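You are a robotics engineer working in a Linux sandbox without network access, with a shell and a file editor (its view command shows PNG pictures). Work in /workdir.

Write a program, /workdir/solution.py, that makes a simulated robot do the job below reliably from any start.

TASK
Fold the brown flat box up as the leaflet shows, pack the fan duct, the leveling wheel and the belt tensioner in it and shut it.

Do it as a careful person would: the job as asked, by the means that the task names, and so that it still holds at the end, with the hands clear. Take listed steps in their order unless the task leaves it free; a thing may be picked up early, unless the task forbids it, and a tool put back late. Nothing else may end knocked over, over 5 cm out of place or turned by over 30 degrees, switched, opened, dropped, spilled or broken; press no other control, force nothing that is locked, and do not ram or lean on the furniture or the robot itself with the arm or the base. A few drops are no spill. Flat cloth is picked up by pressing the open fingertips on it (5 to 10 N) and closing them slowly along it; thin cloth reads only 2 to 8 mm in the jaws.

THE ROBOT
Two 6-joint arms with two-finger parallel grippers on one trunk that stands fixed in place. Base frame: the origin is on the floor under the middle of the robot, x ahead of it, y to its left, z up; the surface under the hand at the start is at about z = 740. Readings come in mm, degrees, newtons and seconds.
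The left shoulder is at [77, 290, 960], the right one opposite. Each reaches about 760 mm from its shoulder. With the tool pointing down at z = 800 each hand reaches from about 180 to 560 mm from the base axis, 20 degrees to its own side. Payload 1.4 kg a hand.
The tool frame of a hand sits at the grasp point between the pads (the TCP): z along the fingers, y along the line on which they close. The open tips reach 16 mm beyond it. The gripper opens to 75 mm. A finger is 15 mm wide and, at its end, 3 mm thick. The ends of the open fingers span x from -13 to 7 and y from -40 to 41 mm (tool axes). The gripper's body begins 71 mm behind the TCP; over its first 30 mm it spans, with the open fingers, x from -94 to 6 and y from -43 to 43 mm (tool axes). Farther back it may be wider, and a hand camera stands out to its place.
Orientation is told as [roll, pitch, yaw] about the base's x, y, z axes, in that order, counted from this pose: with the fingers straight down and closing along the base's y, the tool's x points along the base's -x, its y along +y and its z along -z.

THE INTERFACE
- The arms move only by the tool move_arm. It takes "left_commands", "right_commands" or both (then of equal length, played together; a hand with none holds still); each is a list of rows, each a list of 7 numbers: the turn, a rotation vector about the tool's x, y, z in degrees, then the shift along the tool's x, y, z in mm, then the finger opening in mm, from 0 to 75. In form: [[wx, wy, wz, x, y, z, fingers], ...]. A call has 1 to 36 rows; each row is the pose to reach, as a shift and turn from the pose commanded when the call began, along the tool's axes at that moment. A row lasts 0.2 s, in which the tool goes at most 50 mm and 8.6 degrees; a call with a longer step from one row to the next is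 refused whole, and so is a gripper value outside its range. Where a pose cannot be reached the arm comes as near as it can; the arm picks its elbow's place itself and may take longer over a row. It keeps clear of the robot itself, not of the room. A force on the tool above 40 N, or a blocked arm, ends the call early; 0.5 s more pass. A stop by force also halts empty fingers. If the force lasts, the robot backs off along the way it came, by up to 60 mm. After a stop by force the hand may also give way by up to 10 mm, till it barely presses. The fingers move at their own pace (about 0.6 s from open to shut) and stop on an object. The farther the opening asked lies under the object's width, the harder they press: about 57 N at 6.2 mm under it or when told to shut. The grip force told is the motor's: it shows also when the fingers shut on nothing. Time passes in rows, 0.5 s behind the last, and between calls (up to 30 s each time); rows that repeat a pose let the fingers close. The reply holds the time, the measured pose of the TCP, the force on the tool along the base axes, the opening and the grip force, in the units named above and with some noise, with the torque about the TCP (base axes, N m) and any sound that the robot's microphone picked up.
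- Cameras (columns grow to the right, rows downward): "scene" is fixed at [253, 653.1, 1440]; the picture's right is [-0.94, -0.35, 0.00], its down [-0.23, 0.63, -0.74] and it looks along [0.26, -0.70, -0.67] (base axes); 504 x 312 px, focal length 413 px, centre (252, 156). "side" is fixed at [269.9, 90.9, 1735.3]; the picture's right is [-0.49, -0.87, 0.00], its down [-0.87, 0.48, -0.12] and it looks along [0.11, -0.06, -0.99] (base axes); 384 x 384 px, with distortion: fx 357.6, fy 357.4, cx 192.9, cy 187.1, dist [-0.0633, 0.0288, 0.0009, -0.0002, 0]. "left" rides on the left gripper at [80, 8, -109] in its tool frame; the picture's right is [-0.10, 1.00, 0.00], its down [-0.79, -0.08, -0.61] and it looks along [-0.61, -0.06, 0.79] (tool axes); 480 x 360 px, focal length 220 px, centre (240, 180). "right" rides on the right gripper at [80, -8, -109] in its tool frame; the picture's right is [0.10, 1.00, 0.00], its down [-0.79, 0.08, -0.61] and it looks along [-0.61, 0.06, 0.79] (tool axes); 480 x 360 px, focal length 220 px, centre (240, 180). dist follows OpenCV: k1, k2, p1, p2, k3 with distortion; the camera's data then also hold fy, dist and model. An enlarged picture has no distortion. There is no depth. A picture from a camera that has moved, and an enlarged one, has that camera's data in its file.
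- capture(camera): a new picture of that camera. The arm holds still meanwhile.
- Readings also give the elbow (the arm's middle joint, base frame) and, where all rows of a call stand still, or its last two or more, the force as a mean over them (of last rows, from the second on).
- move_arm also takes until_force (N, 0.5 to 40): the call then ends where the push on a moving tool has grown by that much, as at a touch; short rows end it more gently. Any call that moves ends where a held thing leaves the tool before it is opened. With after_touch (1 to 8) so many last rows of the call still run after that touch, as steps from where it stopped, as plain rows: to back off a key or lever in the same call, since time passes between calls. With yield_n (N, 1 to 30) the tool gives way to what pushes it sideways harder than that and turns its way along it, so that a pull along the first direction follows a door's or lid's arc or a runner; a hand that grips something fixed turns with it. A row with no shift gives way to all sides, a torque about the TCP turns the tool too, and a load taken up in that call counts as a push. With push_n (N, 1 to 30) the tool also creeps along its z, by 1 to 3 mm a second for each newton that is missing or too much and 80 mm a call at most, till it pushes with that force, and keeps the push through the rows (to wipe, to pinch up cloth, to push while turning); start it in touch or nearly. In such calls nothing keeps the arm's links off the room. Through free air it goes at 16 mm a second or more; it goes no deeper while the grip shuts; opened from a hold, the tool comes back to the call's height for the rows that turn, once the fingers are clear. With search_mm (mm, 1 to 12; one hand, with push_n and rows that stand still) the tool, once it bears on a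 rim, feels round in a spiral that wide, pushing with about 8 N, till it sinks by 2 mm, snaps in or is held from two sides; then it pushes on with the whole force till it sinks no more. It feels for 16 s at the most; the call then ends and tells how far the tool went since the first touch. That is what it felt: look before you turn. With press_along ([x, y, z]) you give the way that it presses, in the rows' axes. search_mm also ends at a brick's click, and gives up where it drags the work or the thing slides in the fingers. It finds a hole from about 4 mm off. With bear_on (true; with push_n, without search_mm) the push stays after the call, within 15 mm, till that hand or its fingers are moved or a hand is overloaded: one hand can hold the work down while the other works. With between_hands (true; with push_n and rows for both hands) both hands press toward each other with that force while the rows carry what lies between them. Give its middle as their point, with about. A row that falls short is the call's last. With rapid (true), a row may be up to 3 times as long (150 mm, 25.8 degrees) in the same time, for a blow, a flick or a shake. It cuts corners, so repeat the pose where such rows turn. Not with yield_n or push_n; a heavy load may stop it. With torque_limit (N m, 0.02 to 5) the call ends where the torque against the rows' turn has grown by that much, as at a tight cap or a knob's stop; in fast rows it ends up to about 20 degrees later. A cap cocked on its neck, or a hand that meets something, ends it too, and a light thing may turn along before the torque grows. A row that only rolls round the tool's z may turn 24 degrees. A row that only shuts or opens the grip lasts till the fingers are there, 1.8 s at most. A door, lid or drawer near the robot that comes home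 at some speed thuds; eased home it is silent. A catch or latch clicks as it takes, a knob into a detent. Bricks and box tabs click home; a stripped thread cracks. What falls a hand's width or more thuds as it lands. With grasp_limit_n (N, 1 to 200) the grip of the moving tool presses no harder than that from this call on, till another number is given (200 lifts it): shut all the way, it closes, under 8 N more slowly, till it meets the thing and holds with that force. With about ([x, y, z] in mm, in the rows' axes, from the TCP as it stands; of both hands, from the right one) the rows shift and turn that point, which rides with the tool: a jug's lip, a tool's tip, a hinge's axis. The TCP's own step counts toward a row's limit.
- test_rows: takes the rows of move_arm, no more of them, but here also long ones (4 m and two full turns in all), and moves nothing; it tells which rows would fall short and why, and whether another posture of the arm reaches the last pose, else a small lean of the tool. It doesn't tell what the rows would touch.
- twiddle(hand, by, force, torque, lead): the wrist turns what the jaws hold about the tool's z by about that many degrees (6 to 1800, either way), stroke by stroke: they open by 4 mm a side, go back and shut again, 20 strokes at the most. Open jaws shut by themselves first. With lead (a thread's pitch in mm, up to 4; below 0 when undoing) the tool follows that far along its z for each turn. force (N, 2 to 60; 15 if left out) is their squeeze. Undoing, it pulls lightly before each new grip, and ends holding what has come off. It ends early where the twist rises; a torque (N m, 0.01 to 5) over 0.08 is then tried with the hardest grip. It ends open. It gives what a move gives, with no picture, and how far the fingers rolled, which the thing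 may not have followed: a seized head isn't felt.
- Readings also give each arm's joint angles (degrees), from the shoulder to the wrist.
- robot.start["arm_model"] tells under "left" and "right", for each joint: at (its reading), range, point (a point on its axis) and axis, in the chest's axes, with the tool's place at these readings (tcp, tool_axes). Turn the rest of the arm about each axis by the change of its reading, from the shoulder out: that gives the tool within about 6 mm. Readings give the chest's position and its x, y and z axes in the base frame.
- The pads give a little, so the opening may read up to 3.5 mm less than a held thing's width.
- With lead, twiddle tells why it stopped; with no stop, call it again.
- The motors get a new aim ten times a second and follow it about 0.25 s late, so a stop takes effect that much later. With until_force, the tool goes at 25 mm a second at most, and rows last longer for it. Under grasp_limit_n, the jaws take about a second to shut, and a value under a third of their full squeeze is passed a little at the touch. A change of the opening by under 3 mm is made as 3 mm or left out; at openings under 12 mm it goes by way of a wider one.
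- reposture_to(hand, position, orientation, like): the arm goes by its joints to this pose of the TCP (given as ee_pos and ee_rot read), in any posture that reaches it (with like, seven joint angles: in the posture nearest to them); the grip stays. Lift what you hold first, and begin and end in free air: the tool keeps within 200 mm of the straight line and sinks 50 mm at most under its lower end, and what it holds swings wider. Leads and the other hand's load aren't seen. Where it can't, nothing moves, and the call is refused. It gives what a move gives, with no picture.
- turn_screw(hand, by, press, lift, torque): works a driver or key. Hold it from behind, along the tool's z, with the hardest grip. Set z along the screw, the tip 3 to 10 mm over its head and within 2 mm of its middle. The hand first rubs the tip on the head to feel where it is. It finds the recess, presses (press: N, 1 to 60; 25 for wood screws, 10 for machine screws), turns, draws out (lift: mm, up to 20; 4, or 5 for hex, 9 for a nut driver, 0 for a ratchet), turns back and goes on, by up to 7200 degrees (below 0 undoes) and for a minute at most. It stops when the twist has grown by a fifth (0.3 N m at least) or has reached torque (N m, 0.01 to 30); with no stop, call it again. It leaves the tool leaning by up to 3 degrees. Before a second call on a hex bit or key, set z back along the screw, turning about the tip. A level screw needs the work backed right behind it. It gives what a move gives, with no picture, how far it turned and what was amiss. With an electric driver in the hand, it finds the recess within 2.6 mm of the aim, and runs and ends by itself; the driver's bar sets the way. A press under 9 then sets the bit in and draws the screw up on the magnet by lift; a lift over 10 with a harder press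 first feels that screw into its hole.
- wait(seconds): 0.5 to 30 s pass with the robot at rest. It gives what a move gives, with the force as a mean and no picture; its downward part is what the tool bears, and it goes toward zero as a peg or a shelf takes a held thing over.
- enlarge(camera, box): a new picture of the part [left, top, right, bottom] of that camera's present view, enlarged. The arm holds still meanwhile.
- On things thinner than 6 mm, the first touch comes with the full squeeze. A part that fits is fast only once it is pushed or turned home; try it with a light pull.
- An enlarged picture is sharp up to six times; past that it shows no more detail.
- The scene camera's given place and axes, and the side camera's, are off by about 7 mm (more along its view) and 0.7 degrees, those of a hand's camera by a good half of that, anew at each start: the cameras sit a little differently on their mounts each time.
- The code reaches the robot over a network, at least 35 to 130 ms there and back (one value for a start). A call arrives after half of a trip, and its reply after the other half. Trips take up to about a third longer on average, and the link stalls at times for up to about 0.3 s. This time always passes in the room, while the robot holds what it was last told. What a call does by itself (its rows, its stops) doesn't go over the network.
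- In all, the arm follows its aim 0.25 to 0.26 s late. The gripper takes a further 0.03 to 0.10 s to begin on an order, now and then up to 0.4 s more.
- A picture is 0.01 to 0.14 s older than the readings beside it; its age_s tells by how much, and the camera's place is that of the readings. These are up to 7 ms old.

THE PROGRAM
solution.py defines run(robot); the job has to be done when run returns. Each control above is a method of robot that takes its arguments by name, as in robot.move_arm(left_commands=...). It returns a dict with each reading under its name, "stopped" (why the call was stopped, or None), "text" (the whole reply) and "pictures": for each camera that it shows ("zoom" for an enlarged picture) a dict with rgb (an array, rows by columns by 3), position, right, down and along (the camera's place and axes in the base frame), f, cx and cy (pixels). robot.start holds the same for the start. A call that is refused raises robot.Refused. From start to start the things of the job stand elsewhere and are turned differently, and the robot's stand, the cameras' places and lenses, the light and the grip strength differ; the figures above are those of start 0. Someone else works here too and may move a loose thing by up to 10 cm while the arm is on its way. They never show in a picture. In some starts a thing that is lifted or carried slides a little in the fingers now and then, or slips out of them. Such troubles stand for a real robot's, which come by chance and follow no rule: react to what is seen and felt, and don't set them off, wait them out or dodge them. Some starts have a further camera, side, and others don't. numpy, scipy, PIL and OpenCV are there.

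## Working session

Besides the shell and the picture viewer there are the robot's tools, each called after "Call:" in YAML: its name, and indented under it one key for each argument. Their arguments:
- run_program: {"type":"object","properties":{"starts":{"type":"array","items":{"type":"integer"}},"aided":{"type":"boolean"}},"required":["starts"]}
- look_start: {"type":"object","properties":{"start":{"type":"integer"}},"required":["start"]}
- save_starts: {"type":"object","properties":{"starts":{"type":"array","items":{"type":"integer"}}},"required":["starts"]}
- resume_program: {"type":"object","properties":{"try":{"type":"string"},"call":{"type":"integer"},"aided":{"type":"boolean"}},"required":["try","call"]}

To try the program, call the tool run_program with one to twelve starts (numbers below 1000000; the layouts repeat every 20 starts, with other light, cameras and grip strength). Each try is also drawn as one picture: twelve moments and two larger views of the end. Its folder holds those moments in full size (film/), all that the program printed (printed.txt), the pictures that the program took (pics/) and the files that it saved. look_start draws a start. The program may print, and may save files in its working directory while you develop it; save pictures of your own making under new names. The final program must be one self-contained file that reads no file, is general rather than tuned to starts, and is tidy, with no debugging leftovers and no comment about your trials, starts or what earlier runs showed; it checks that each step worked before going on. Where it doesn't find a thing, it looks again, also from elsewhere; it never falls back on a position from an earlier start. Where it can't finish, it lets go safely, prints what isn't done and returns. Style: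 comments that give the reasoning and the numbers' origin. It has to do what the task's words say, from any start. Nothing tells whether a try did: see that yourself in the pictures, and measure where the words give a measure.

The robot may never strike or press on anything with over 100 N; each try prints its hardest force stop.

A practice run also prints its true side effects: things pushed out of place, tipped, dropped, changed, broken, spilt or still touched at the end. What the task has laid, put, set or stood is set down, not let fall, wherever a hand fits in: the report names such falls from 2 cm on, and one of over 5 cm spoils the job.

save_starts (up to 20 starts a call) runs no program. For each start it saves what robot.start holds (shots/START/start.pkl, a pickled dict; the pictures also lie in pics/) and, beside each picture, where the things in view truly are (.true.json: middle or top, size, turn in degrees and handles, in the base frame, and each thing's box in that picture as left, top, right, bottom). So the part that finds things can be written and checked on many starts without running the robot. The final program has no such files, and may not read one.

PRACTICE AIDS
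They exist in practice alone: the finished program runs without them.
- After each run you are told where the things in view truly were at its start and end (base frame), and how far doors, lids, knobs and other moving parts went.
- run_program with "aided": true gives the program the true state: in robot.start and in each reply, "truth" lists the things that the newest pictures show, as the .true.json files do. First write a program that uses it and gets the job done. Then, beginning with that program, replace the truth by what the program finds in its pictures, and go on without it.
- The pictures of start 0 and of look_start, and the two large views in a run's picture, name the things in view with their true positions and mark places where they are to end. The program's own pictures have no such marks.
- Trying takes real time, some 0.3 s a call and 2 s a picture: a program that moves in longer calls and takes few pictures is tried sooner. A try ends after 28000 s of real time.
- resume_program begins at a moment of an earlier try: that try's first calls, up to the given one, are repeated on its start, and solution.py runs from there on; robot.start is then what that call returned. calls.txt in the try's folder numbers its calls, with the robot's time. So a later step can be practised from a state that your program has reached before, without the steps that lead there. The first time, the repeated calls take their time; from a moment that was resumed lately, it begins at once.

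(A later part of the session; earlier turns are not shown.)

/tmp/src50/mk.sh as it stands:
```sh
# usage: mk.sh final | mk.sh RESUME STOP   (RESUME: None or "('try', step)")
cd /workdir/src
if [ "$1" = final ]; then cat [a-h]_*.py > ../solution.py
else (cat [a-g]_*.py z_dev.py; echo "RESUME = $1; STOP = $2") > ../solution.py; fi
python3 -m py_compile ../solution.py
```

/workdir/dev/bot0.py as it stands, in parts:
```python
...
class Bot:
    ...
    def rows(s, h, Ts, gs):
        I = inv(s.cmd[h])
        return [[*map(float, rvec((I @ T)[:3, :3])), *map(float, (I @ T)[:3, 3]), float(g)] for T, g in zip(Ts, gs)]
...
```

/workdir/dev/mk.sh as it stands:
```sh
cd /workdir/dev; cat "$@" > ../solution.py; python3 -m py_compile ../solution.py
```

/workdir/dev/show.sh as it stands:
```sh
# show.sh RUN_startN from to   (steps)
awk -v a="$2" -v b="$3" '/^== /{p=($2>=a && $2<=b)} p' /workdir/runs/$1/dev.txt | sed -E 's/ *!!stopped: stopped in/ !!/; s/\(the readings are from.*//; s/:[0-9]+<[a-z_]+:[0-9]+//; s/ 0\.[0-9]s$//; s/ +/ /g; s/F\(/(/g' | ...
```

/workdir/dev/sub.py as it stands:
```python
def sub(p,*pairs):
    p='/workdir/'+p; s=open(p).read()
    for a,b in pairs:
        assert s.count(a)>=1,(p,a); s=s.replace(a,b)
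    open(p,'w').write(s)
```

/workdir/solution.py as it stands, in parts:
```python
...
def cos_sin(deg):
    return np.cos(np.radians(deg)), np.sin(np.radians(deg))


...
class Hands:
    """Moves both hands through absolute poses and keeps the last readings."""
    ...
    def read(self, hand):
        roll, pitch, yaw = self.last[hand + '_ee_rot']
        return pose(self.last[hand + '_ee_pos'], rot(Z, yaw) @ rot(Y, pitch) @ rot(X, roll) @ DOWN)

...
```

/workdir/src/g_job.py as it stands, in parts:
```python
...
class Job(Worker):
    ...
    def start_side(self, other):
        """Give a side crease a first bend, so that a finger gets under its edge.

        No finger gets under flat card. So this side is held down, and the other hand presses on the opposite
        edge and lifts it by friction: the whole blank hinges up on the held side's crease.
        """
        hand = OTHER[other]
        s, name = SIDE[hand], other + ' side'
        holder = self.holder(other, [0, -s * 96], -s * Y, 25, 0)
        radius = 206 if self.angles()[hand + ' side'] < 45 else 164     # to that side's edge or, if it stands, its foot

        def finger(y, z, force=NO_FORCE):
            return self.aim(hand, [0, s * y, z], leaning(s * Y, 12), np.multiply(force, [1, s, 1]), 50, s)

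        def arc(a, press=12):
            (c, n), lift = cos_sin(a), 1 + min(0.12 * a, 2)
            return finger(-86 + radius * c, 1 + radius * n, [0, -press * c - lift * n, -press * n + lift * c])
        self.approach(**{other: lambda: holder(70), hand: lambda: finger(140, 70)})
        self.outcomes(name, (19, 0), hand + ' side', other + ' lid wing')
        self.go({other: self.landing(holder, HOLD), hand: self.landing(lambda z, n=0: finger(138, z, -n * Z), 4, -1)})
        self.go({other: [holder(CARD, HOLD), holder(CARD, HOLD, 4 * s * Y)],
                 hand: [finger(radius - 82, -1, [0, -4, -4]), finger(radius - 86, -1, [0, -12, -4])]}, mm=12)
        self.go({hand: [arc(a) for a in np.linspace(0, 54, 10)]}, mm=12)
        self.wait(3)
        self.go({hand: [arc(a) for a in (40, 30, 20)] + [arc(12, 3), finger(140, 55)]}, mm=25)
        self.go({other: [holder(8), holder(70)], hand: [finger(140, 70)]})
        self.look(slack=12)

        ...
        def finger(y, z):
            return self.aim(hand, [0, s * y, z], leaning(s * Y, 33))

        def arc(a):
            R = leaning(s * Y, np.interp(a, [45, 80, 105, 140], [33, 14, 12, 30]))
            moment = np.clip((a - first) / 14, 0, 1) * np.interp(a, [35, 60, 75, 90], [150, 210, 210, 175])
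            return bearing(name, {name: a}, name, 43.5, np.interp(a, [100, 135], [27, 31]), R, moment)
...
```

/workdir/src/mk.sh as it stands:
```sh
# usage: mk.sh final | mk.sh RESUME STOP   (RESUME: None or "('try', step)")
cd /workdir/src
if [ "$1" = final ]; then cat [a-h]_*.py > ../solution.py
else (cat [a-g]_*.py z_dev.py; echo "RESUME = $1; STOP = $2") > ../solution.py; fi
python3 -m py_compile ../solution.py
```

```bash
cd /workdir && sh dev/show.sh 060_start15 0 1 200 | head -90
```

```text
== 0 start the left side (call 8)
 10 9 travel L(2 95 71) g0 (4 -1 -1) R(1 -96 73) g0 (-1 -2 0) 
 12 LOOK lr [sc 251 n 274 sh 0.93 su 3] at(325 118 3) err(7 3 -1)
 13 13 drag L(2 98 3) g0 (-2 -0 14) R(-0 -98 1) g0 (2 -0 14) | box(318 113 4 0)
 14 16 drag L(7 123 3) g0 (-6 3 13) R(0 -75 1) g0 (3 -0 12) | box(319 136 3 0)
 15 17 drag L(7 123 3) g0 (-9 1 12) R(0 -75 1) g0 (2 0 13) 
 16 19 drag L(3 96 69) g0 (0 -0 -1) R(-0 -98 67) g0 (2 2 -2) 
 18 LOOK lr [sc 256 n 276 sh 0.93 su 1] at(326 140 2) err(7 4 -1)
 19 20 travel L(0 97 69) g0 (1 -0 1) R(-0 -118 77) g50 (-6 -4 0) 
 21 LOOK lr [sc 268 n 294 sh 0.92 su 0] at(326 140 2) err(7 4 -1)
 22 25 start_side:1133 L(2 98 2) g0 (0 -0 23) R(1 -114 6) g50 (2 1 7) 
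 23 27 start_side:1134 L(1 97 3) g0 (0 4 24) R(0 -96 7) g51 (-5 -14 5) 
 24 32 start_side:1136 R(-2 25 155) g50 (-4 -5 -1) | box(320 135 3 2) LS 2 RS 11
 25 36 start_side:1137 L(1 97 3) g0 (0 4 23) 
 26 39 start_side:1138 R(-1 -115 57) g50 (-4 -2 0) 
 27 41 start_side:1139 L(-2 95 70) g0 (1 1 -1) R(-1 -117 71) g50 (-1 0 -1) | box(319 135 3 0) LS 9
 29 LOOK lr [sc 252 n 277 sh 0.92 su 3] at(325 139 2) err(6 4 -1) LS 10/9 LW 3/1 RS 9/11
== 1 start the right side (call 29)
 30 43 travel L(-1 116 75) g50 (1 1 -0) R(1 -96 67) g0 (1 1 -1) 
 32 LOOK rl [sc 255 n 279 sh 0.92 su 1] at(325 139 2) err(6 4 -1)
 33 47 start_side:1133 L(1 115 6) g50 (0 -0 4) R(-1 -100 -2) g0 (-1 -1 24) | box(319 135 3 2) RS 2
 34 49 start_side:1134 L(2 92 7) g51 (-3 12 5) R(-1 -97 -1) g0 (-2 -4 24) | box(319 135 3 0) LS 18 RS -0
 35 54 start_side:1136 L(6 -21 167) g50 (-3 1 -1) | box(319 135 3 2) LS 32
 36 57 start_side:1137 R(-1 -97 -1) g0 (-1 -4 23) 
 37 60 start_side:1138 L(-2 114 58) g50 (2 -1 -2) 
 38 62 start_side:1139 L(-1 116 72) g50 (-0 -0 0) R(-2 -96 68) g0 (0 -0 -2) | box(319 136 3 0) RS 8
 40 LOOK lr [sc 245 n 272 sh 0.91 su 10] at(324 140 2) err(6 3 -1) LS 32/32 RS 8/8 RW 2/1
PRINT start the right side: not yet
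 41 63 travel L(-1 115 73) g50 (-1 -1 -2) R(-1 -97 68) g0 (0 1 -1) 
 43 LOOK rl [sc 248 n 272 sh 0.91 su 0] at(324 140 2) err(6 4 -1)
 44 67 start_side:1133 L(2 114 6) g50 (1 0 6) R(-3 -99 -1) g0 (-1 -3 24) | box(319 136 3 1) RS 1
 45 69 start_side:1134 L(4 68 10) g50 (-0 4 5) R(-2 -97 -0) g0 (1 -5 22) | box(319 136 3 0) LS 56
 46 74 start_side:1136 L(4 -21 169) g50 (-2 2 -1) | box(319 136 3 2) LS 34
 47 78 start_side:1137 R(-2 -97 -0) g0 (-0 -4 24) 
 48 80 start_side:1138 L(2 116 60) g50 (1 -1 -2) 
 49 82 start_side:1139 L(-1 117 73) g50 (0 0 -1) R(-3 -97 68) g0 (1 0 -1) | box(319 136 3 0) RS 7
 51 LOOK lr [sc 241 n 269 sh 0.90 su 2] at(325 140 2) err(6 4 -1) LS 34/34 RS 8/7 RW 3/1
PRINT start the right side: not yet
 52 84 travel L(-1 117 73) g50 (0 0 0) R(-1 -96 70) g0 (-1 -2 -0) 
 54 LOOK rl [sc 240 n 269 sh 0.90 su 0] at(325 141 2) err(6 4 -1)
 55 88 start_side:1133 L(2 115 6) g50 (-0 -0 6) R(-3 -100 -2) g0 (-0 1 24) | box(319 136 3 1) RS 1
 56 90 start_side:1134 L(4 68 11) g50 (-1 4 2) R(-2 -97 0) g0 (0 -5 24) | box(319 136 3 0) LS 56
 57 94 start_side:1136 L(5 -21 168) g50 (-3 2 -2) | box(319 136 3 1) LS 34
 58 98 start_side:1137 R(-2 -96 0) g0 (0 -4 24) 
 59 100 start_side:1138 L(-1 116 60) g50 (6 0 -2) 
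 60 102 start_side:1139 L(-1 116 73) g50 (-1 0 0) R(-1 -96 68) g0 (-2 -2 -4) | box(319 136 3 0) RS 7
 62 LOOK lr [sc 247 n 272 sh 0.92 su 1] at(324 141 2) err(5 5 -1) LS 36/34 RS 5/7 RW 1/1
PRINT start the right side: not yet
 63 104 travel L(-1 116 73) g50 (-0 -0 -1) R(-0 -97 68) g0 (-3 -2 0) 
 65 LOOK rl [sc 244 n 270 sh 0.91 su 0] at(324 141 2) err(6 5 -1)
 66 108 start_side:1133 L(2 115 6) g50 (0 -0 6) R(-2 -101 -1) g0 (-1 0 23) | box(319 136 3 1) RS 1
 67 110 start_side:1134 L(4 67 10) g50 (-0 5 2) R(-1 -97 1) g0 (-1 -4 24) | box(319 136 3 0) LS 57
 68 114 start_side:1136 L(4 -21 168) g50 (3 -0 -0) | box(319 137 3 1) LS 35
 69 118 start_side:1137 R(-1 -97 1) g0 (-0 -4 24) | box(319 137 3 2)
 70 121 start_side:1138 L(-2 116 59) g50 (2 -1 -0) 
 71 123 start_side:1139 L(-1 116 73) g50 (1 -1 -1) R(-1 -97 70) g0 (-1 -1 -1) | box(319 137 3 0) RS 6
 73 LOOK lr [sc 238 n 269 sh 0.90 su 3] at(325 142 2) err(6 4 -1) LS 36/35 RS 7/6 RW 2/1
PRINT start the right side: not yet
 74 124 travel L(0 117 75) g50 (-3 -1 -1) R(-1 -98 69) g0 (-0 -0 -0) 
 76 LOOK rl [sc 243 n 270 sh 0.90 su 0] at(325 142 2) err(6 4 -1)
 77 129 start_side:1133 L(3 114 7) g50 (1 -0 7) R(-3 -100 -2) g0 (-1 -1 24) | box(319 137 3 1) RS 1
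 78 130 start_side:1134 L(4 68 10) g50 (-1 3 2) R(-1 -97 0) g0 (0 -5 23) | box(319 137 3 0) LS 55
 79 135 start_side:1136 L(4 -21 168) g50 (0 0 -2) | box(319 137 3 1) LS 35
 80 138 start_side:1137 R(-1 -97 0) g0 (-1 -5 23) 
 81 141 start_side:1138 L(1 115 58) g50 (2 -1 -4) 
 82 143 start_side:1139 L(-0 116 73) g50 (-0 0 0) R(-1 -96 68) g0 (3 1 -2) | box(319 137 3 0) RS 7
 84 LOOK lr [sc 247 n 272 sh 0.92 su 1] at(325 142 2) err(6 5 -1) LS 37/35 RS 5/7 RW 0/1
PRINT start the right side: not yet
PRINT Not done: could not start the right side.
 85 145 let_go:901 L(1 127 126) g70 (0 -2 -4) 
 86 147 let_go:901 R(-1 -124 114) g20 (-3 -0 -3) 
 87 149 travel L(-25 290 220) g73 (-1 -2 -3) 
 88 151 travel R(-4 -316 194) g75 (1 1 1) 
 89 153 
END {'LS': 35, 'BW': 0, 'LBE': -1, 'RS': 7, 'FW': 1, 'LID': 0, 'LFE': 0, 'RFE': 0, 'LW': 1, 'RBE': 1, 'WT': -1, 'IW': -1, 'RW': 1}
```

```bash
cd /workdir && sh dev/show.sh 060_start31 0 3 200 | head -120
```

```text
== 0 start the left side (call 8)
 10 16 travel L(6 97 71) g0 (-5 -2 1) R(-0 -98 71) g0 (-7 -5 -0) 
 12 LOOK lr [sc 259 n 278 sh 0.94 su 3] at(390 203 4) err(-2 2 0)
 13 20 drag L(7 98 3) g0 (-0 -0 13) R(-2 -96 1) g0 (-4 -4 15) 
 14 23 drag L(-54 120 3) g0 (6 3 14) R(-64 -77 1) g0 (6 -2 14) | box(335 216 3 0)
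 15 24 drag L(-61 120 3) g0 (7 2 14) R(-74 -77 1) g0 (8 -2 15) | box(327 215 2 0)
 16 26 drag L(3 95 69) g0 (1 -0 -2) R(-0 -96 67) g0 (-1 -0 -2) 
 18 LOOK lr [sc 252 n 271 sh 0.93 su 1] at(326 217 2) err(-1 2 0)
 19 28 travel L(-0 95 69) g0 (1 0 -0) R(0 -115 76) g50 (1 1 1) 
 21 LOOK lr [sc 270 n 290 sh 0.94 su 0] at(326 217 2) err(-1 2 0)
 22 32 start_side:1133 L(0 98 2) g0 (-1 -2 24) R(1 -114 7) g50 (1 1 5) 
 23 35 start_side:1134 L(0 96 2) g0 (3 4 21) R(-0 -94 8) g51 (-6 -18 2) 
 24 39 start_side:1136 R(-2 -18 151) g50 (1 -0 2) | box(327 215 2 4) LS 4 RS 12 LW 2
 25 43 start_side:1137 L(0 96 2) g0 (2 4 22) | box(327 215 2 3)
 26 45 start_side:1138 R(-1 -114 58) g50 (7 6 -1) 
 27 47 start_side:1139 L(-0 96 69) g0 (5 1 -2) R(-1 -116 70) g50 (-0 0 -1) | box(326 215 2 0) LS 9
 29 LOOK lr [sc 246 n 273 sh 0.91 su 4] at(326 217 2) err(0 2 -0) LS 11/9 LW 3/1 RS 11/12
== 1 start the right side (call 29)
== 2 fold the right side up (call 29)
 30 50 travel L(1 16 71) g0 (-0 1 2) R(0 -140 67) g0 (0 0 -0) 
 32 LOOK lr [sc 242 n 269 sh 0.91 su 1] at(326 216 2) err(0 1 -0)
 33 54 side_up:1157 L(-1 16 2) g0 (1 4 23) R(-0 -124 5) g0 (-2 -4 1) | RS 8
 34 57 steer R(-1 -114 28) g0 (-2 -11 1) | RS 40
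 35 59 steer R(-1 -57 31) g0 (2 1 2) | RS 134
 36 60 steer R(-1 -56 27) g0 (2 -0 6) | RS 138 RBE -6 RFE -6
 37 61 steer R(-1 -55 25) g0 (-2 -3 9) | RS 140 RBE -12 RFE -12
 38 65 side_up:1162 L(-1 16 1) g0 (2 3 23) R(-1 -55 25) g0 (-2 -4 10) 
 39 67 side_up:1163 L(-0 17 1) g0 (0 1 22) R(-1 -117 65) g0 (0 0 -1) | RS 82 RBE -1 RFE -1
 40 69 side_up:1165 L(-2 14 69) g0 (-3 -1 -1) 
 42 LOOK lr [sc 237 n 254 sh 0.91 su 0] at(326 217 2) err(-0 2 -0) RS 81/82 RFE 0/-1 RBE -0/-1
== 3 fold the left side up (call 42)
 43 73 travel L(-1 141 70) g0 (-4 -3 0) R(0 -16 71) g0 (2 1 0) 
 45 LOOK rl [sc 202 n 228 sh 0.89 su 2] at(325 217 2) err(-0 2 0)
 46 77 side_up:1157 L(-2 123 5) g0 (1 4 1) R(-2 -19 -1) g0 (-2 -6 25) 
 47 79 steer L(-2 115 24) g0 (-4 11 3) | LS 36
 48 81 steer L(-1 107 32) g0 (-5 12 11) | LS 51
 49 82 steer L(0 115 2) g0 (-1 18 5) | box(327 211 1 0) LS 5
 50 83 steer L(1 112 2) g0 (-1 21 1) | box(328 208 1 0)
 51 87 side_up:1162 L(1 112 2) g0 (-1 19 2) R(-1 -26 -1) g0 (0 -9 27) | box(328 207 1 0)
 52 89 side_up:1163 L(-2 116 67) g0 (1 -0 -3) R(-2 -28 -2) g0 (1 -3 27) | LS 19
 53 91 side_up:1165 R(-1 -16 69) g0 (3 3 -0) 
 55 LOOK lr [sc 187 n 214 sh 0.89 su 6] at(327 210 1) err(-1 3 0) LS 18/19 LFE 1/1 LBE 1/1
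 56 94 travel L(0 96 69) g0 (-0 1 -0) R(-2 -115 72) g50 (5 5 -0) 
 58 LOOK lr [sc 310 n 311 sh 0.94 su 1] at(327 209 1) err(-1 2 0)
 59 98 start_side L(1 98 1) g0 (1 1 22) R(1 -110 6) g50 (1 1 4) | LS 0 RS 67
 60 101 start_side L(0 98 2) g0 (2 4 20) R(-2 -51 8) g51 (10 -1 3) | box(328 207 1 1) RS 79
 61 105 start_side R(-9 8 105) g50 (-6 -15 0) | box(326 233 0 48) LS 47 FW 2 BW 3 LW 27
 62 109 start_side L(0 97 2) g0 (1 4 22) R(-9 21 111) g50 (-0 -4 1) | box(326 238 0 52) LS 52 LW 34
 63 112 start_side R(-2 -107 59) g50 (5 9 -3) | box(327 209 0 15) LS 15 RS 56 BW 0 LW 16
 64 114 start_side L(-1 95 69) g0 (-2 -2 0) R(-4 -114 73) g50 (-1 -1 -1) | box(326 206 1 0) RS 65 LS 20
 66 LOOK lr [sc 241 n 283 sh 0.83 su 10] at(326 203 1) err(-0 -3 0) LS 20/20 LW 2/16 RS 74/65
PRINT fold the left side up: not yet
 67 117 travel R(-6 -364 190) g75 (1 0 -1) 
 69 121 travel L(-0 96 69) g0 (0 0 -1) R(0 -47 72) g0 (-6 -7 1) 
 71 LOOK lr [sc 200 n 236 sh 0.87 su 4] at(325 204 1) err(-1 -2 0) RS 73/65
 72 124 drag L(2 99 2) g0 (1 1 13) R(-0 -49 -2) g0 (1 -2 13) | LS -0
 73 127 drag L(4 117 3) g0 (-2 9 14) R(5 -36 -3) g0 (0 3 14) | box(327 223 1 0) FW 0
 74 128 drag L(5 113 3) g0 (-3 8 15) R(5 -39 -3) g0 (-0 3 13) | box(328 220 1 0)
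 75 131 drag L(-0 96 67) g0 (0 -0 -0) R(1 -47 67) g0 (1 1 -1) | box(328 219 1 0) LS 9
 77 LOOK lr [sc 153 n 209 sh 0.79 su 3] at(327 220 1) err(-1 1 0) LS 17/9 RS 73/66
 78 134 travel L(-1 139 70) g0 (-2 -0 0) R(1 -16 72) g0 (-1 -1 0) 
 80 LOOK rl [sc 181 n 216 sh 0.85 su 2] at(327 220 1) err(-1 1 0) LS 15/9 RS 71/66
 81 138 side_up:1157 L(-2 120 5) g0 (-0 3 0) R(-2 -18 -1) g0 (-2 -6 25) 
 82 140 steer L(-2 108 28) g0 (0 9 4) | box(329 219 1 0) LS 44
 83 142 steer L(-1 103 31) g0 (-3 11 9) | LS 52
 84 143 steer L(-2 116 2) g0 (-2 18 7) | box(329 218 1 0) LS 6
 85 144 steer L(1 126 2) g0 (-1 1 1) !! row 2 (right hand): the force on the tool passed its limit at 40 N 
PRINT fold the left side up: stopped in row 2 (right hand): the force on the tool passed its limit at 40 N 
 86 146 let_go:901 L(-4 125 52) g20 (-0 -1 -2) | box(331 203 0 0) LS 20
 87 147 let_go:901 R(-2 -40 49) g20 (8 8 -1) | box(332 201 0 0)
 88 150 travel R(-6 -383 192) g75 (5 2 0) 
 89 152 travel L(-38 1 231) g75 (5 -0 1) 
 91 LOOK lr [sc 285 n 326 sh 0.91 su 8] at(331 201 0) err(-1 0 0) LS 5/20 LFE 1/0 LBE 1/1
 93 156 travel L(1 88 74) g0 (2 0 1) R(0 -46 65) g0 (-5 -7 1) 
 95 LOOK lr [sc 216 n 239 sh 0.92 su 5] at(331 201 1) err(-1 0 1)
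 96 160 drag L(1 83 3) g0 (3 1 11) R(2 -47 -1) g0 (1 1 14) 
 97 164 drag L(-1 107 3) g0 (3 8 12) R(2 -25 -2) g0 (2 3 13) | box(332 228 1 0)
 98 165 drag L(-2 107 6) g0 (2 1 0) R(5 -17 5) g0 (0 2 0) !! row 2 (right hand): the arm was blocked (hand on something outside); the commanded pose is now the measured one | box(332 227 1 0)
PRINT fold the left side up: stopped in row 2 (right hand): the arm was blocked (hand on something outside); the commanded pose is now the measured one
 99 167 let_go:901 L(-3 129 52) g20 (1 -0 -2) | box(332 229 1 0)
100 168 let_go:901 R(-4 -52 44) g20 (-2 -3 -0) | box(331 222 2 0)
101 171 travel R(-6 -368 199) g75 (-4 -0 -2) 
102 173 travel L(-41 5 221) g75 (-3 2 -3) 
104 LOOK lr [sc 275 n 311 sh 0.89 su 6] at(329 220 2) err(-2 -2 -0)
105 178 travel L(-0 138 69) g0 (-4 -1 1) R(-3 -23 64) g0 (5 5 1) 
107 LOOK rl [sc 213 n 237 sh 0.91 su 3] at(330 222 2) err(-1 0 0)
108 182 side_up:1157 L(-0 120 4) g0 (1 3 1) R(-7 -28 -5) g0 (-1 -6 26) 
109 184 steer L(1 91 29) g0 (1 4 2) | LS 79
110 186 steer L(-0 71 23) g0 (-2 4 1) | LS 123
111 187 steer L(1 67 19) g0 (3 6 4) | LS 136 LBE -2 LFE -2
112 188 steer L(1 66 18) g0 (1 8 8) | LS 138 LBE -6 LFE -6
113 192 side_up:1162 L(1 66 18) g0 (0 8 7) R(-7 -28 -5) g0 (-1 -6 26) | LBE -9 LFE -9
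114 193 side_up:1163 L(-2 115 64) g0 (-1 -1 -2) R(-7 -29 -6) g0 (-1 -1 25) | LS 80 LFE -0 LBE -0
115 196 side_up:1165 R(-4 -24 55) g0 (-1 -1 -1) 
117 LOOK lr [sc 217 n 228 sh 0.91 su 1] at(330 224 2) err(-1 2 0) LS 79/80 LFE -1/-0 LBE -2/-0
```

```bash
cd /workdir && for r in 060_start3 060_start5 060_start6 060_start34 060_start20 060_start32; do echo $r; sh dev/show.sh $r 0 1 200 | grep -E "start_side:113[46]|LOOK.*LS|==" ; done; ls runs | grep 057
```

```text
060_start3
== 0 start the left side (call 12)
 27 31 start_side:1134 L(-1 98 1) g0 (2 5 22) R(1 -95 8) g51 (6 -7 2) 
 28 36 start_side:1136 R(-1 -20 166) g51 (-5 -15 4) | box(321 145 1 48) LS 48 RS 15 BW 15 FW 3 LW 7
 33 LOOK lr [sc 236 n 267 sh 0.90 su 1] at(326 118 1) err(5 0 -1) LS 18/19 LW 5/1 RS 1/4
== 1 start the right side (call 33)
 38 51 start_side:1134 L(3 88 7) g51 (1 11 3) R(-3 -96 -0) g0 (-1 -4 23) | box(321 117 2 0) LS 24
 39 56 start_side:1136 L(2 -5 162) g50 (-5 5 -3) | box(321 88 2 51) RS 50 LS 41 BW 18 WT -2
 44 LOOK lr [sc 229 n 264 sh 0.88 su 3] at(323 118 1) err(3 1 -1) LS 21/23 RS 16/20 RW 6/2
060_start5
== 0 start the left side (call 8)
 23 28 start_side:1134 L(-1 96 2) g0 (0 2 22) R(1 -95 7) g51 (-6 -17 5) 
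 24 33 start_side:1136 R(0 -19 167) g50 (-6 -15 4) | box(324 155 1 48) LS 48 RS 16 BW 15 FW 3 LW 7
 29 LOOK lr [sc 237 n 263 sh 0.91 su 1] at(328 123 1) err(4 -5 0) LS 17/19 LW 4/1 RS 2/5
== 1 start the right side (call 29)
 34 50 start_side:1134 L(1 79 9) g50 (-0 6 3) R(-3 -97 1) g0 (-1 -7 25) | box(324 128 1 0) LS 43
 35 54 start_side:1136 L(-2 -6 160) g50 (-5 7 -4) | box(324 96 2 53) RS 52 LS 32 BW 20 FW 8 RW 8
 40 LOOK lr [sc 203 n 246 sh 0.85 su 2] at(324 125 3) err(3 -3 -0) LS 21/24 RS 16/21 RW 7/1
060_start6
== 0 start the left side (call 6)
 21 23 start_side:1134 L(1 97 1) g0 (1 3 21) R(0 -95 8) g51 (8 -7 3) 
 22 28 start_side:1136 R(-2 -20 166) g50 (-3 -12 5) | box(323 146 2 48) LS 48 RS 15 BW 16 FW 3 LW 7
 27 LOOK lr [sc 240 n 265 sh 0.91 su 1] at(326 119 2) err(2 -1 -0) LS 18/19 LW 5/7 RS -1/1
== 1 start the right side (call 27)
 32 43 start_side:1134 L(2 83 8) g51 (-4 6 1) R(-1 -97 -1) g0 (0 -5 24) | LS 36
 33 48 start_side:1136 L(-0 -4 160) g51 (1 3 -1) | box(325 88 2 52) RS 51 LS 34 BW 18 FW 8
 38 LOOK lr [sc 218 n 252 sh 0.88 su 2] at(324 118 2) err(1 0 0) LS 22/25 RS 17/20 RW 6/2
060_start34
== 0 start the left side (call 6)
 21 29 start_side:1134 L(0 97 2) g0 (1 6 21) R(2 -95 7) g51 (-1 -14 4) 
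 22 34 start_side:1136 R(1 -21 165) g51 (-1 -11 6) | box(327 149 -1 48) LS 47 RS 15 BW 15 FW 3 LW 7
 27 LOOK lr [sc 255 n 278 sh 0.93 su 1] at(326 121 -1) err(0 -1 0) LS 18/18 LW 5/1 RS 1/4
== 1 start the right side (call 27)
 32 50 start_side:1134 L(1 83 7) g50 (-4 8 5) R(-3 -99 -1) g0 (0 -5 23) | box(326 122 -1 0) LS 35
 33 54 start_side:1136 L(-0 -6 159) g50 (-1 4 -2) | box(325 91 -1 53) RS 51 BW 19 FW 8
 38 LOOK lr [sc 214 n 259 sh 0.85 su 3] at(325 123 -0) err(-0 -0 -0) LS 23/25 RS 16/20 RW 9/2
060_start20
== 0 start the left side (call 6)
 21 22 start_side:1134 L(-1 96 1) g0 (0 6 22) R(-1 -96 8) g51 (-3 -13 4) 
 22 27 start_side:1136 R(-2 -21 165) g50 (-4 -12 4) | box(325 144 2 48) LS 48 RS 15 BW 15 FW 3 LW 7
 27 LOOK lr [sc 249 n 275 sh 0.91 su 1] at(326 118 2) err(1 1 -0) LS 18/19 LW 4/2 RS -1/1
== 1 start the right side (call 27)
 32 42 start_side:1134 L(2 90 7) g51 (0 11 3) R(-2 -97 -0) g0 (-1 -5 24) | LS 21
 33 47 start_side:1136 L(2 -6 160) g50 (-4 6 -3) | box(326 87 2 52) RS 51 LS 36 BW 18 FW 8
 38 LOOK lr [sc 224 n 262 sh 0.87 su 3] at(324 118 2) err(-0 1 0) LS 24/25 RS 16/20 RW 8/1
060_start32
== 0 start the left side (call 6)
 32 44 start_side:1134 L(0 96 3) g0 (-0 4 22) R(-0 -97 6) g51 (5 -6 3) 
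 33 49 start_side:1136 R(-2 -22 162) g50 (-2 -12 4) | box(325 139 -2 47) LS 47 RS 16 BW 15 FW 3 LW 8
 38 LOOK lr [sc 254 n 275 sh 0.93 su 1] at(327 118 -2) err(2 5 -0) LS 18/18 LW 3/1 RS 4/4
== 1 start the right side (call 38)
 43 64 start_side:1134 L(2 91 7) g50 (-1 11 3) R(-3 -96 -2) g0 (2 -2 22) 
 44 69 start_side:1136 L(1 -8 164) g50 (-3 4 -1) | box(322 84 -1 51) RS 50 LS 53 LBE 2 BW 4 RW 30
 49 LOOK lr [sc 249 n 273 sh 0.92 su 3] at(325 119 -2) err(2 6 -1) LS 30/30 RS 18/20 RW 7/14
057_start1
057_start10
057_start14
057_start17
057_start19
057_start4
057_start7
057_start8
```

```bash
cd /workdir && cp src/g_job.py dev/x_job_61.py && python3 - <<'E'
exec(open('dev/sub.py').read())
sub('src/g_job.py',
("""        def arc(a, press=12):
            (c, n), lift = cos_sin(a), 1 + min(0.12 * a, 2)
""","""        def arc(a, share=1.0):
            \"\"\"The press eases as the blank rises: with 12 N all the way, the pressed side may buckle.\"\"\"
            (c, n), lift, press = cos_sin(a), 1 + min(0.12 * a, 2), share * np.interp(a, [0, 12, 30], [12, 9, 7])
"""),
("[arc(12, 3), finger(140, 55)]","[arc(12, 0.3), finger(140, 55)]"))
E
cat > dev/x2.py <<'E'


_go0 = Hands.go
def go_split(self, paths, *a, **k):
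    import inspect
    if sys._getframe(1).f_code.co_name == 'start_side' and len(paths) == 1 and len(list(paths.values())[0]) == 10:
        (h, rows), = paths.items()
        for i in range(0, 10, 1):
            _go0(self, {h: rows[i:i + 1]}, *a, **k)
        return
    return _go0(self, paths, *a, **k)
Hands.go = go_split
E
sh src/mk.sh "('060_start15', 0)" 1 && cat dev/x2.py >> solution.py
```

```text
(no output)
```

Call:
resume_program:
  try: "060_start15"
  call: 8
  aided: true

```text
start 15: the program ran to its end; ended at 212 s after 155 calls; force stops 0; side effects: none; picture: runs/062_start15/film.png
truly, at the start (base frame, mm): brown flat box middle [318.0, 114.0, 741.0], turned -86.0 degrees; fan duct middle [337.0, -98.0, 753.0], turned -105.0 degrees; brown flat box inside top [320.0, 114.0, 743.0], turned -86.0 degrees; leveling wheel middle [412.0, -127.0, 753.0], turned -111.0 degrees; belt tensioner middle [487.0, -155.0, 753.0], turned -119.0 degrees; brown flat box left side middle [311.0, 216.0, 741.0], turned to 0.0 degrees (shut 90.0, open 0.0); brown flat box back wall middle [406.0, 120.0, 741.0], turned to -0.0 degrees (shut 90.0, open 0.0); brown flat box left back ear middle [399.0, 222.0, 741.0], turned to 0.0 degrees (shut 90.0, open 0.0); spares tray middle [412.0, -127.0, 744.0], turned -111.0 degrees; brown flat box right side middle [325.0, 11.0, 741.0], turned to 0.0 degrees (shut 90.0, open 0.0); brown flat box front wall middle [230.0, 108.0, 741.0], turned to -0.0 degrees (shut 90.0, open 0.0); brown flat box lid middle [489.0, 125.0, 741.0], turned to -0.0 degrees (shut 90.0, open 0.0); brown flat box left front ear middle [221.0, 210.0, 741.0], turned to -0.0 degrees (shut 90.0, open 0.0); brown flat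 box right front ear middle [235.0, 5.0, 741.0], turned to -0.0 degrees (shut 90.0, open 0.0); brown flat box left lid wing middle [486.0, 218.0, 741.0], turned to 0.0 degrees (shut 90.0, open 0.0); brown flat box right back ear middle [413.0, 17.0, 741.0], turned to 0.0 degrees (shut 90.0, open 0.0)
truly, at the end (base frame, mm): brown flat box middle [319.0, 137.0, 741.0], turned -87.0 degrees; fan duct middle [337.0, -98.0, 753.0], turned -105.0 degrees; brown flat box inside top [321.0, 138.0, 743.0], turned -87.0 degrees; leveling wheel middle [412.0, -127.0, 753.0], turned -111.0 degrees; belt tensioner middle [487.0, -155.0, 753.0], turned -119.0 degrees; spares tray middle [412.0, -127.0, 744.0], turned -111.0 degrees; brown flat box left side middle [314.0, 238.0, 752.0], turned to 29.6 degrees (shut 90.0, open 0.0); brown flat box right side middle [325.0, 35.0, 744.0], turned to 5.7 degrees (shut 90.0, open 0.0); brown flat box left front ear middle [224.0, 232.0, 752.0], turned to 0.4 degrees (shut 90.0, open 0.0); brown flat box right front ear middle [235.0, 30.0, 744.0], turned to 0.3 degrees (shut 90.0, open 0.0); brown flat box right back ear middle [413.0, 40.0, 744.0], turned to 1.0 degrees (shut 90.0, open 0.0); brown flat box left back ear middle [401.0, 242.0, 752.0], turned to 0.5 degrees (shut 90.0, open 0.0); brown flat box right lid wing middle [498.0, 54.0, 743.0], turned to 1.4 degrees (shut 90.0, open 0.0); brown flat box left lid wing middle [488.0, 240.0, 743.0], turned to 1.2 degrees (shut 90.0, open 0.0); brown flat box front wall middle [231.0, 133.0, 742.0], turned to 1.1 degrees (shut 90.0, open 0.0); brown flat box wall top middle [206.0, 131.0, 742.0], turned to -1.0 degrees (shut 90.0, open 0.0)
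truly, parts that move: brown flat box left side turns from 90 (shut) to 0 (open) degrees: 0 at the start, 0 to 58.7 on the way, 29.6 at the end; brown flat box back wall turns from 90 (shut) to 0 (open) degrees: -0 at the start, -0 to 17.2 on the way, 1.7 at the end; brown flat box left back ear turns from 90 (shut) to 0 (open) degrees: 0 at the start, 0 to 0.7 on the way, 0.5 at the end; brown flat box right side turns from 90 (shut) to 0 (open) degrees: 0 at the start, -1.1 to 20.6 on the way, 5.7 at the end; brown flat box front wall turns from 90 (shut) to 0 (open) degrees: -0 at the start, -0 to 3.1 on the way, 1.1 at the end; brown flat box lid turns from 90 (shut) to 0 (open) degrees: -0 at the start, -1.6 to -0 on the way, -1.6 at the end; brown flat box left front ear turns from 90 (shut) to 0 (open) degrees: -0 at the start, -0 to 0.7 on the way, 0.4 at the end; brown flat box right front ear turns from 90 (shut) to 0 (open) degrees: -0 at the start, -0 to 0.5 on the way, 0.3 at the end
start the left side: not yet
start the right side: not yet
start the right side: not yet
start the right side: not yet
start the right side: not yet
start the right side: not yet
Not done: could not start the right side.
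```

```bash
cd /workdir && sh dev/show.sh 062_start15 0 1 200 | head -80 | cut -c1-150
```

```text
== 0 start the left side (call 8)
 10 9 go_split L(2 95 71) g0 (-0 -0 0) R(0 -95 73) g0 (-1 0 1) 
 12 LOOK lr [sc 257 n 277 sh 0.94 su 3] at(325 118 3) err(7 3 -1)
 13 13 go_split L(2 98 3) g0 (-1 1 14) R(-1 -98 1) g0 (0 -1 13) 
 14 16 go_split L(7 123 3) g0 (-6 3 12) R(-0 -74 1) g0 (1 2 13) | box(320 137 3 0)
 15 16 go_split L(8 123 3) g0 (-6 3 13) R(-1 -75 1) g0 (1 1 14) 
 16 19 go_split L(2 96 69) g0 (-1 -0 -0) R(-2 -98 67) g0 (0 1 -3) | box(319 137 3 0)
 18 LOOK lr [sc 253 n 274 sh 0.93 su 1] at(326 141 2) err(7 3 -1)
 19 20 go_split L(-1 96 69) g0 (2 0 -1) R(-0 -118 76) g50 (-4 -4 0) 
 21 LOOK lr [sc 269 n 294 sh 0.92 su 0] at(326 141 2) err(7 3 -1)
 22 24 go_split L(1 98 3) g0 (-1 -0 26) R(0 -114 6) g50 (1 0 6) 
 23 27 go_split L(1 97 3) g0 (0 5 24) R(1 -96 8) g51 (-0 -12 3) | box(320 137 3 0)
 24 28 go_split R(1 -96 9) g51 (1 -11 2) 
 25 29 go_split R(1 -95 30) g51 (4 -7 -1) | box(319 137 3 6) LS 6
 26 30 go_split R(1 -92 51) g51 (1 -8 -0) | box(319 138 3 11) LS 11 RS 3 BW 3
 27 31 go_split R(1 -86 75) g51 (5 -4 0) | box(319 141 3 18) LS 18 RS 6
 28 32 go_split R(0 -80 91) g51 (-0 -8 0) | box(319 143 3 23) LS 23 BW 6 FW 2 LW 2
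 29 33 go_split R(0 -68 114) g51 (-2 -9 2) | box(319 148 3 30) LS 30 BW 8
 30 34 go_split R(0 -57 130) g50 (-6 -12 0) | box(319 151 3 35) LS 35 RS 9
 31 35 go_split R(0 -46 143) g50 (-7 -13 0) | box(318 155 3 39) LS 39 RS 11 BW 12 WT -4 IW -4 LW 5
 32 36 go_split R(-3 -5 158) g50 (-3 -4 -2) | box(320 136 3 2) LS 2 BW 0 WT -0 LW 1 IW -1 RS -1
 33 37 go_split R(-0 17 168) g50 (-9 -10 -3) 
 34 41 start_side:1138 L(1 97 3) g0 (-0 5 23) 
 35 44 go_split R(-0 -114 58) g50 (0 2 -2) 
 36 46 go_split L(0 95 70) g0 (2 2 -0) R(-2 -115 71) g50 (-0 -0 -1) | box(319 136 3 0) LS 10
 38 LOOK lr [sc 256 n 280 sh 0.92 su 2] at(326 139 2) err(7 3 -1) LS 8/10 LW 0/1 RS -1/-1
PRINT start the left side: not yet
 39 47 go_split L(1 96 70) g0 (1 0 -1) R(-2 -115 72) g50 (1 1 -0) 
 41 LOOK lr [sc 257 n 281 sh 0.92 su 0] at(326 139 2) err(7 3 -1)
 42 51 go_split L(1 99 2) g0 (-2 1 23) R(-0 -114 5) g50 (-2 1 5) | box(319 136 3 3) LS 3
 43 54 go_split L(1 98 2) g0 (1 6 23) R(-1 -94 7) g51 (1 -9 2) | box(319 136 3 2)
 44 55 go_split R(-1 -93 10) g51 (-1 -11 0) | box(319 136 3 3)
 45 56 go_split R(-1 -92 32) g51 (2 -8 -0) | box(319 137 3 9) LS 9 BW 2
 46 57 go_split R(-1 -88 52) g51 (4 -5 -0) | box(319 139 3 15) LS 15
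 47 58 go_split R(-1 -80 76) g51 (-2 -8 -0) | box(319 142 3 22) LS 22 RS 1 BW 6
 48 59 go_split R(-1 -71 97) g50 (4 -3 1) | box(319 145 3 28) LS 28
 49 60 go_split R(-1 -59 116) g50 (-5 -11 0) | box(318 149 3 34) LS 34 RS 6 BW 10 LW 4
 50 61 go_split R(-1 -48 131) g50 (-3 -8 1) | box(318 153 3 38) LS 38 RS 8 WT -4 IW -4
 51 62 go_split R(-1 -37 143) g50 (-2 -8 1) | box(318 157 3 42) LS 42 RS 11 BW 13
 52 63 go_split R(-1 -26 154) g50 (-3 -8 0) | box(318 161 3 46) LS 46 RS 13 FW 0 LW 7
 53 64 go_split R(-2 -13 163) g50 (-2 -7 1) | box(318 166 3 51) LS 50 BW 17 WT -6
 54 68 start_side:1138 L(1 98 2) g0 (0 6 22) 
 55 71 go_split R(-1 -113 58) g50 (-5 -4 0) | box(320 139 4 17) LS 17 RS 1 BW 5 FW 3 WT 1 IW 1 LW 2
 56 73 go_split L(-1 93 69) g0 (0 0 -1) R(-2 -115 72) g50 (0 -0 -1) | box(319 135 4 0) LS 20 FW 0
 58 LOOK lr [sc 243 n 273 sh 0.90 su 2] at(325 138 3) err(6 3 -1) LS 16/20 LW 7/1 RS -3/1
== 1 start the right side (call 58)
 59 75 go_split L(-0 116 74) g50 (0 0 1) R(-1 -96 67) g0 (1 -0 -2) 
 61 LOOK rl [sc 249 n 277 sh 0.91 su 1] at(324 138 3) err(6 3 -1)
 62 79 go_split L(2 115 6) g50 (2 -1 6) R(-4 -102 -4) g0 (1 1 22) 
 63 81 go_split L(2 92 7) g51 (1 12 6) R(-3 -98 -2) g0 (-0 -4 23) 
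 64 82 go_split L(2 90 11) g51 (0 10 2) | LS 26
 65 82 go_split L(2 80 31) g50 (-0 5 -1) | box(319 135 4 1) LS 50
 66 84 go_split L(2 75 52) g50 (-1 3 -2) | box(319 134 4 8) RS 8
 67 84 go_split L(2 68 73) g50 (1 3 -2) | box(319 132 4 14) RS 14
 68 86 go_split L(2 60 92) g50 (-2 3 -2) | box(319 130 4 21) RS 20 LS 47 BW 7 WT -2 IW -2
 69 86 go_split L(1 55 106) g50 (-2 4 -5) | LS 58
 70 88 go_split L(4 33 130) g50 (2 0 0) | box(319 135 4 1) RS 1 BW 2 LS 28
 71 89 go_split L(2 19 146) g50 (0 0 -1) 
 72 90 go_split L(3 3 161) g50 (0 1 -0) 
 73 91 go_split L(4 -13 173) g50 (-2 2 -1) 
 74 94 start_side:1138 R(-3 -98 -2) g0 (-1 -3 23) 
 75 97 go_split L(-1 116 59) g50 (1 -1 -2) 
 76 99 go_split L(-2 116 73) g50 (-0 -0 -1) R(-2 -98 68) g0 (-3 -3 -0) | box(319 135 4 0) RS 4
 78 LOOK lr [sc 244 n 272 sh 0.90 su 3] at(324 140 3) err(6 5 -1) LS 29/28 RS 2/4 RW 0/1
PRINT start the right side: not yet
 79 100 go_split L(-3 116 74) g50 (-1 -0 -0) R(-1 -98 70) g0 (-2 -2 0) 
 81 LOOK rl [sc 247 n 273 sh 0.91 su 0] at(324 140 3) err(6 5 -1)
 82 104 go_split L(2 115 7) g50 (1 1 6) R(-2 -99 -1) g0 (-1 -2 26) | box(319 135 4 1) RS 1
 83 106 go_split L(4 72 10) g50 (-1 4 2) R(-1 -98 0) g0 (1 -3 23) | box(319 135 4 0) LS 50
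 84 107 go_split L(4 67 14) g50 (-3 4 1) | LS 56
 85 108 go_split L(4 66 36) g50 (-5 2 2) | box(319 134 4 8) RS 8 LS 49
 86 109 go_split L(4 62 55) g50 (4 2 -2) | box(319 132 4 15) RS 15 LS 42 BW 5
 87 110 go_split L(2 57 74) g50 (3 2 -3) | box(319 130 4 20) RS 20 LS 40
 88 111 go_split L(0 55 90) g50 (1 2 -4) | box(319 130 4 21) LS 50
 89 112 go_split L(-1 53 106) g50 (-2 3 -3) | LS 58
 90 113 go_split L(4 33 130) g50 (-2 0 -2) | box(319 136 4 2) RS 2 BW 2 LS 28
 91 114 go_split L(3 17 146) g50 (-0 0 -0) 
 92 115 go_split L(4 3 159) g50 (-4 2 -2) 
 93 116 go_split L(4 -12 171) g50 (-4 2 -1) 
 94 120 start_side:1138 R(-1 -97 0) g0 (1 -5 24) 
```

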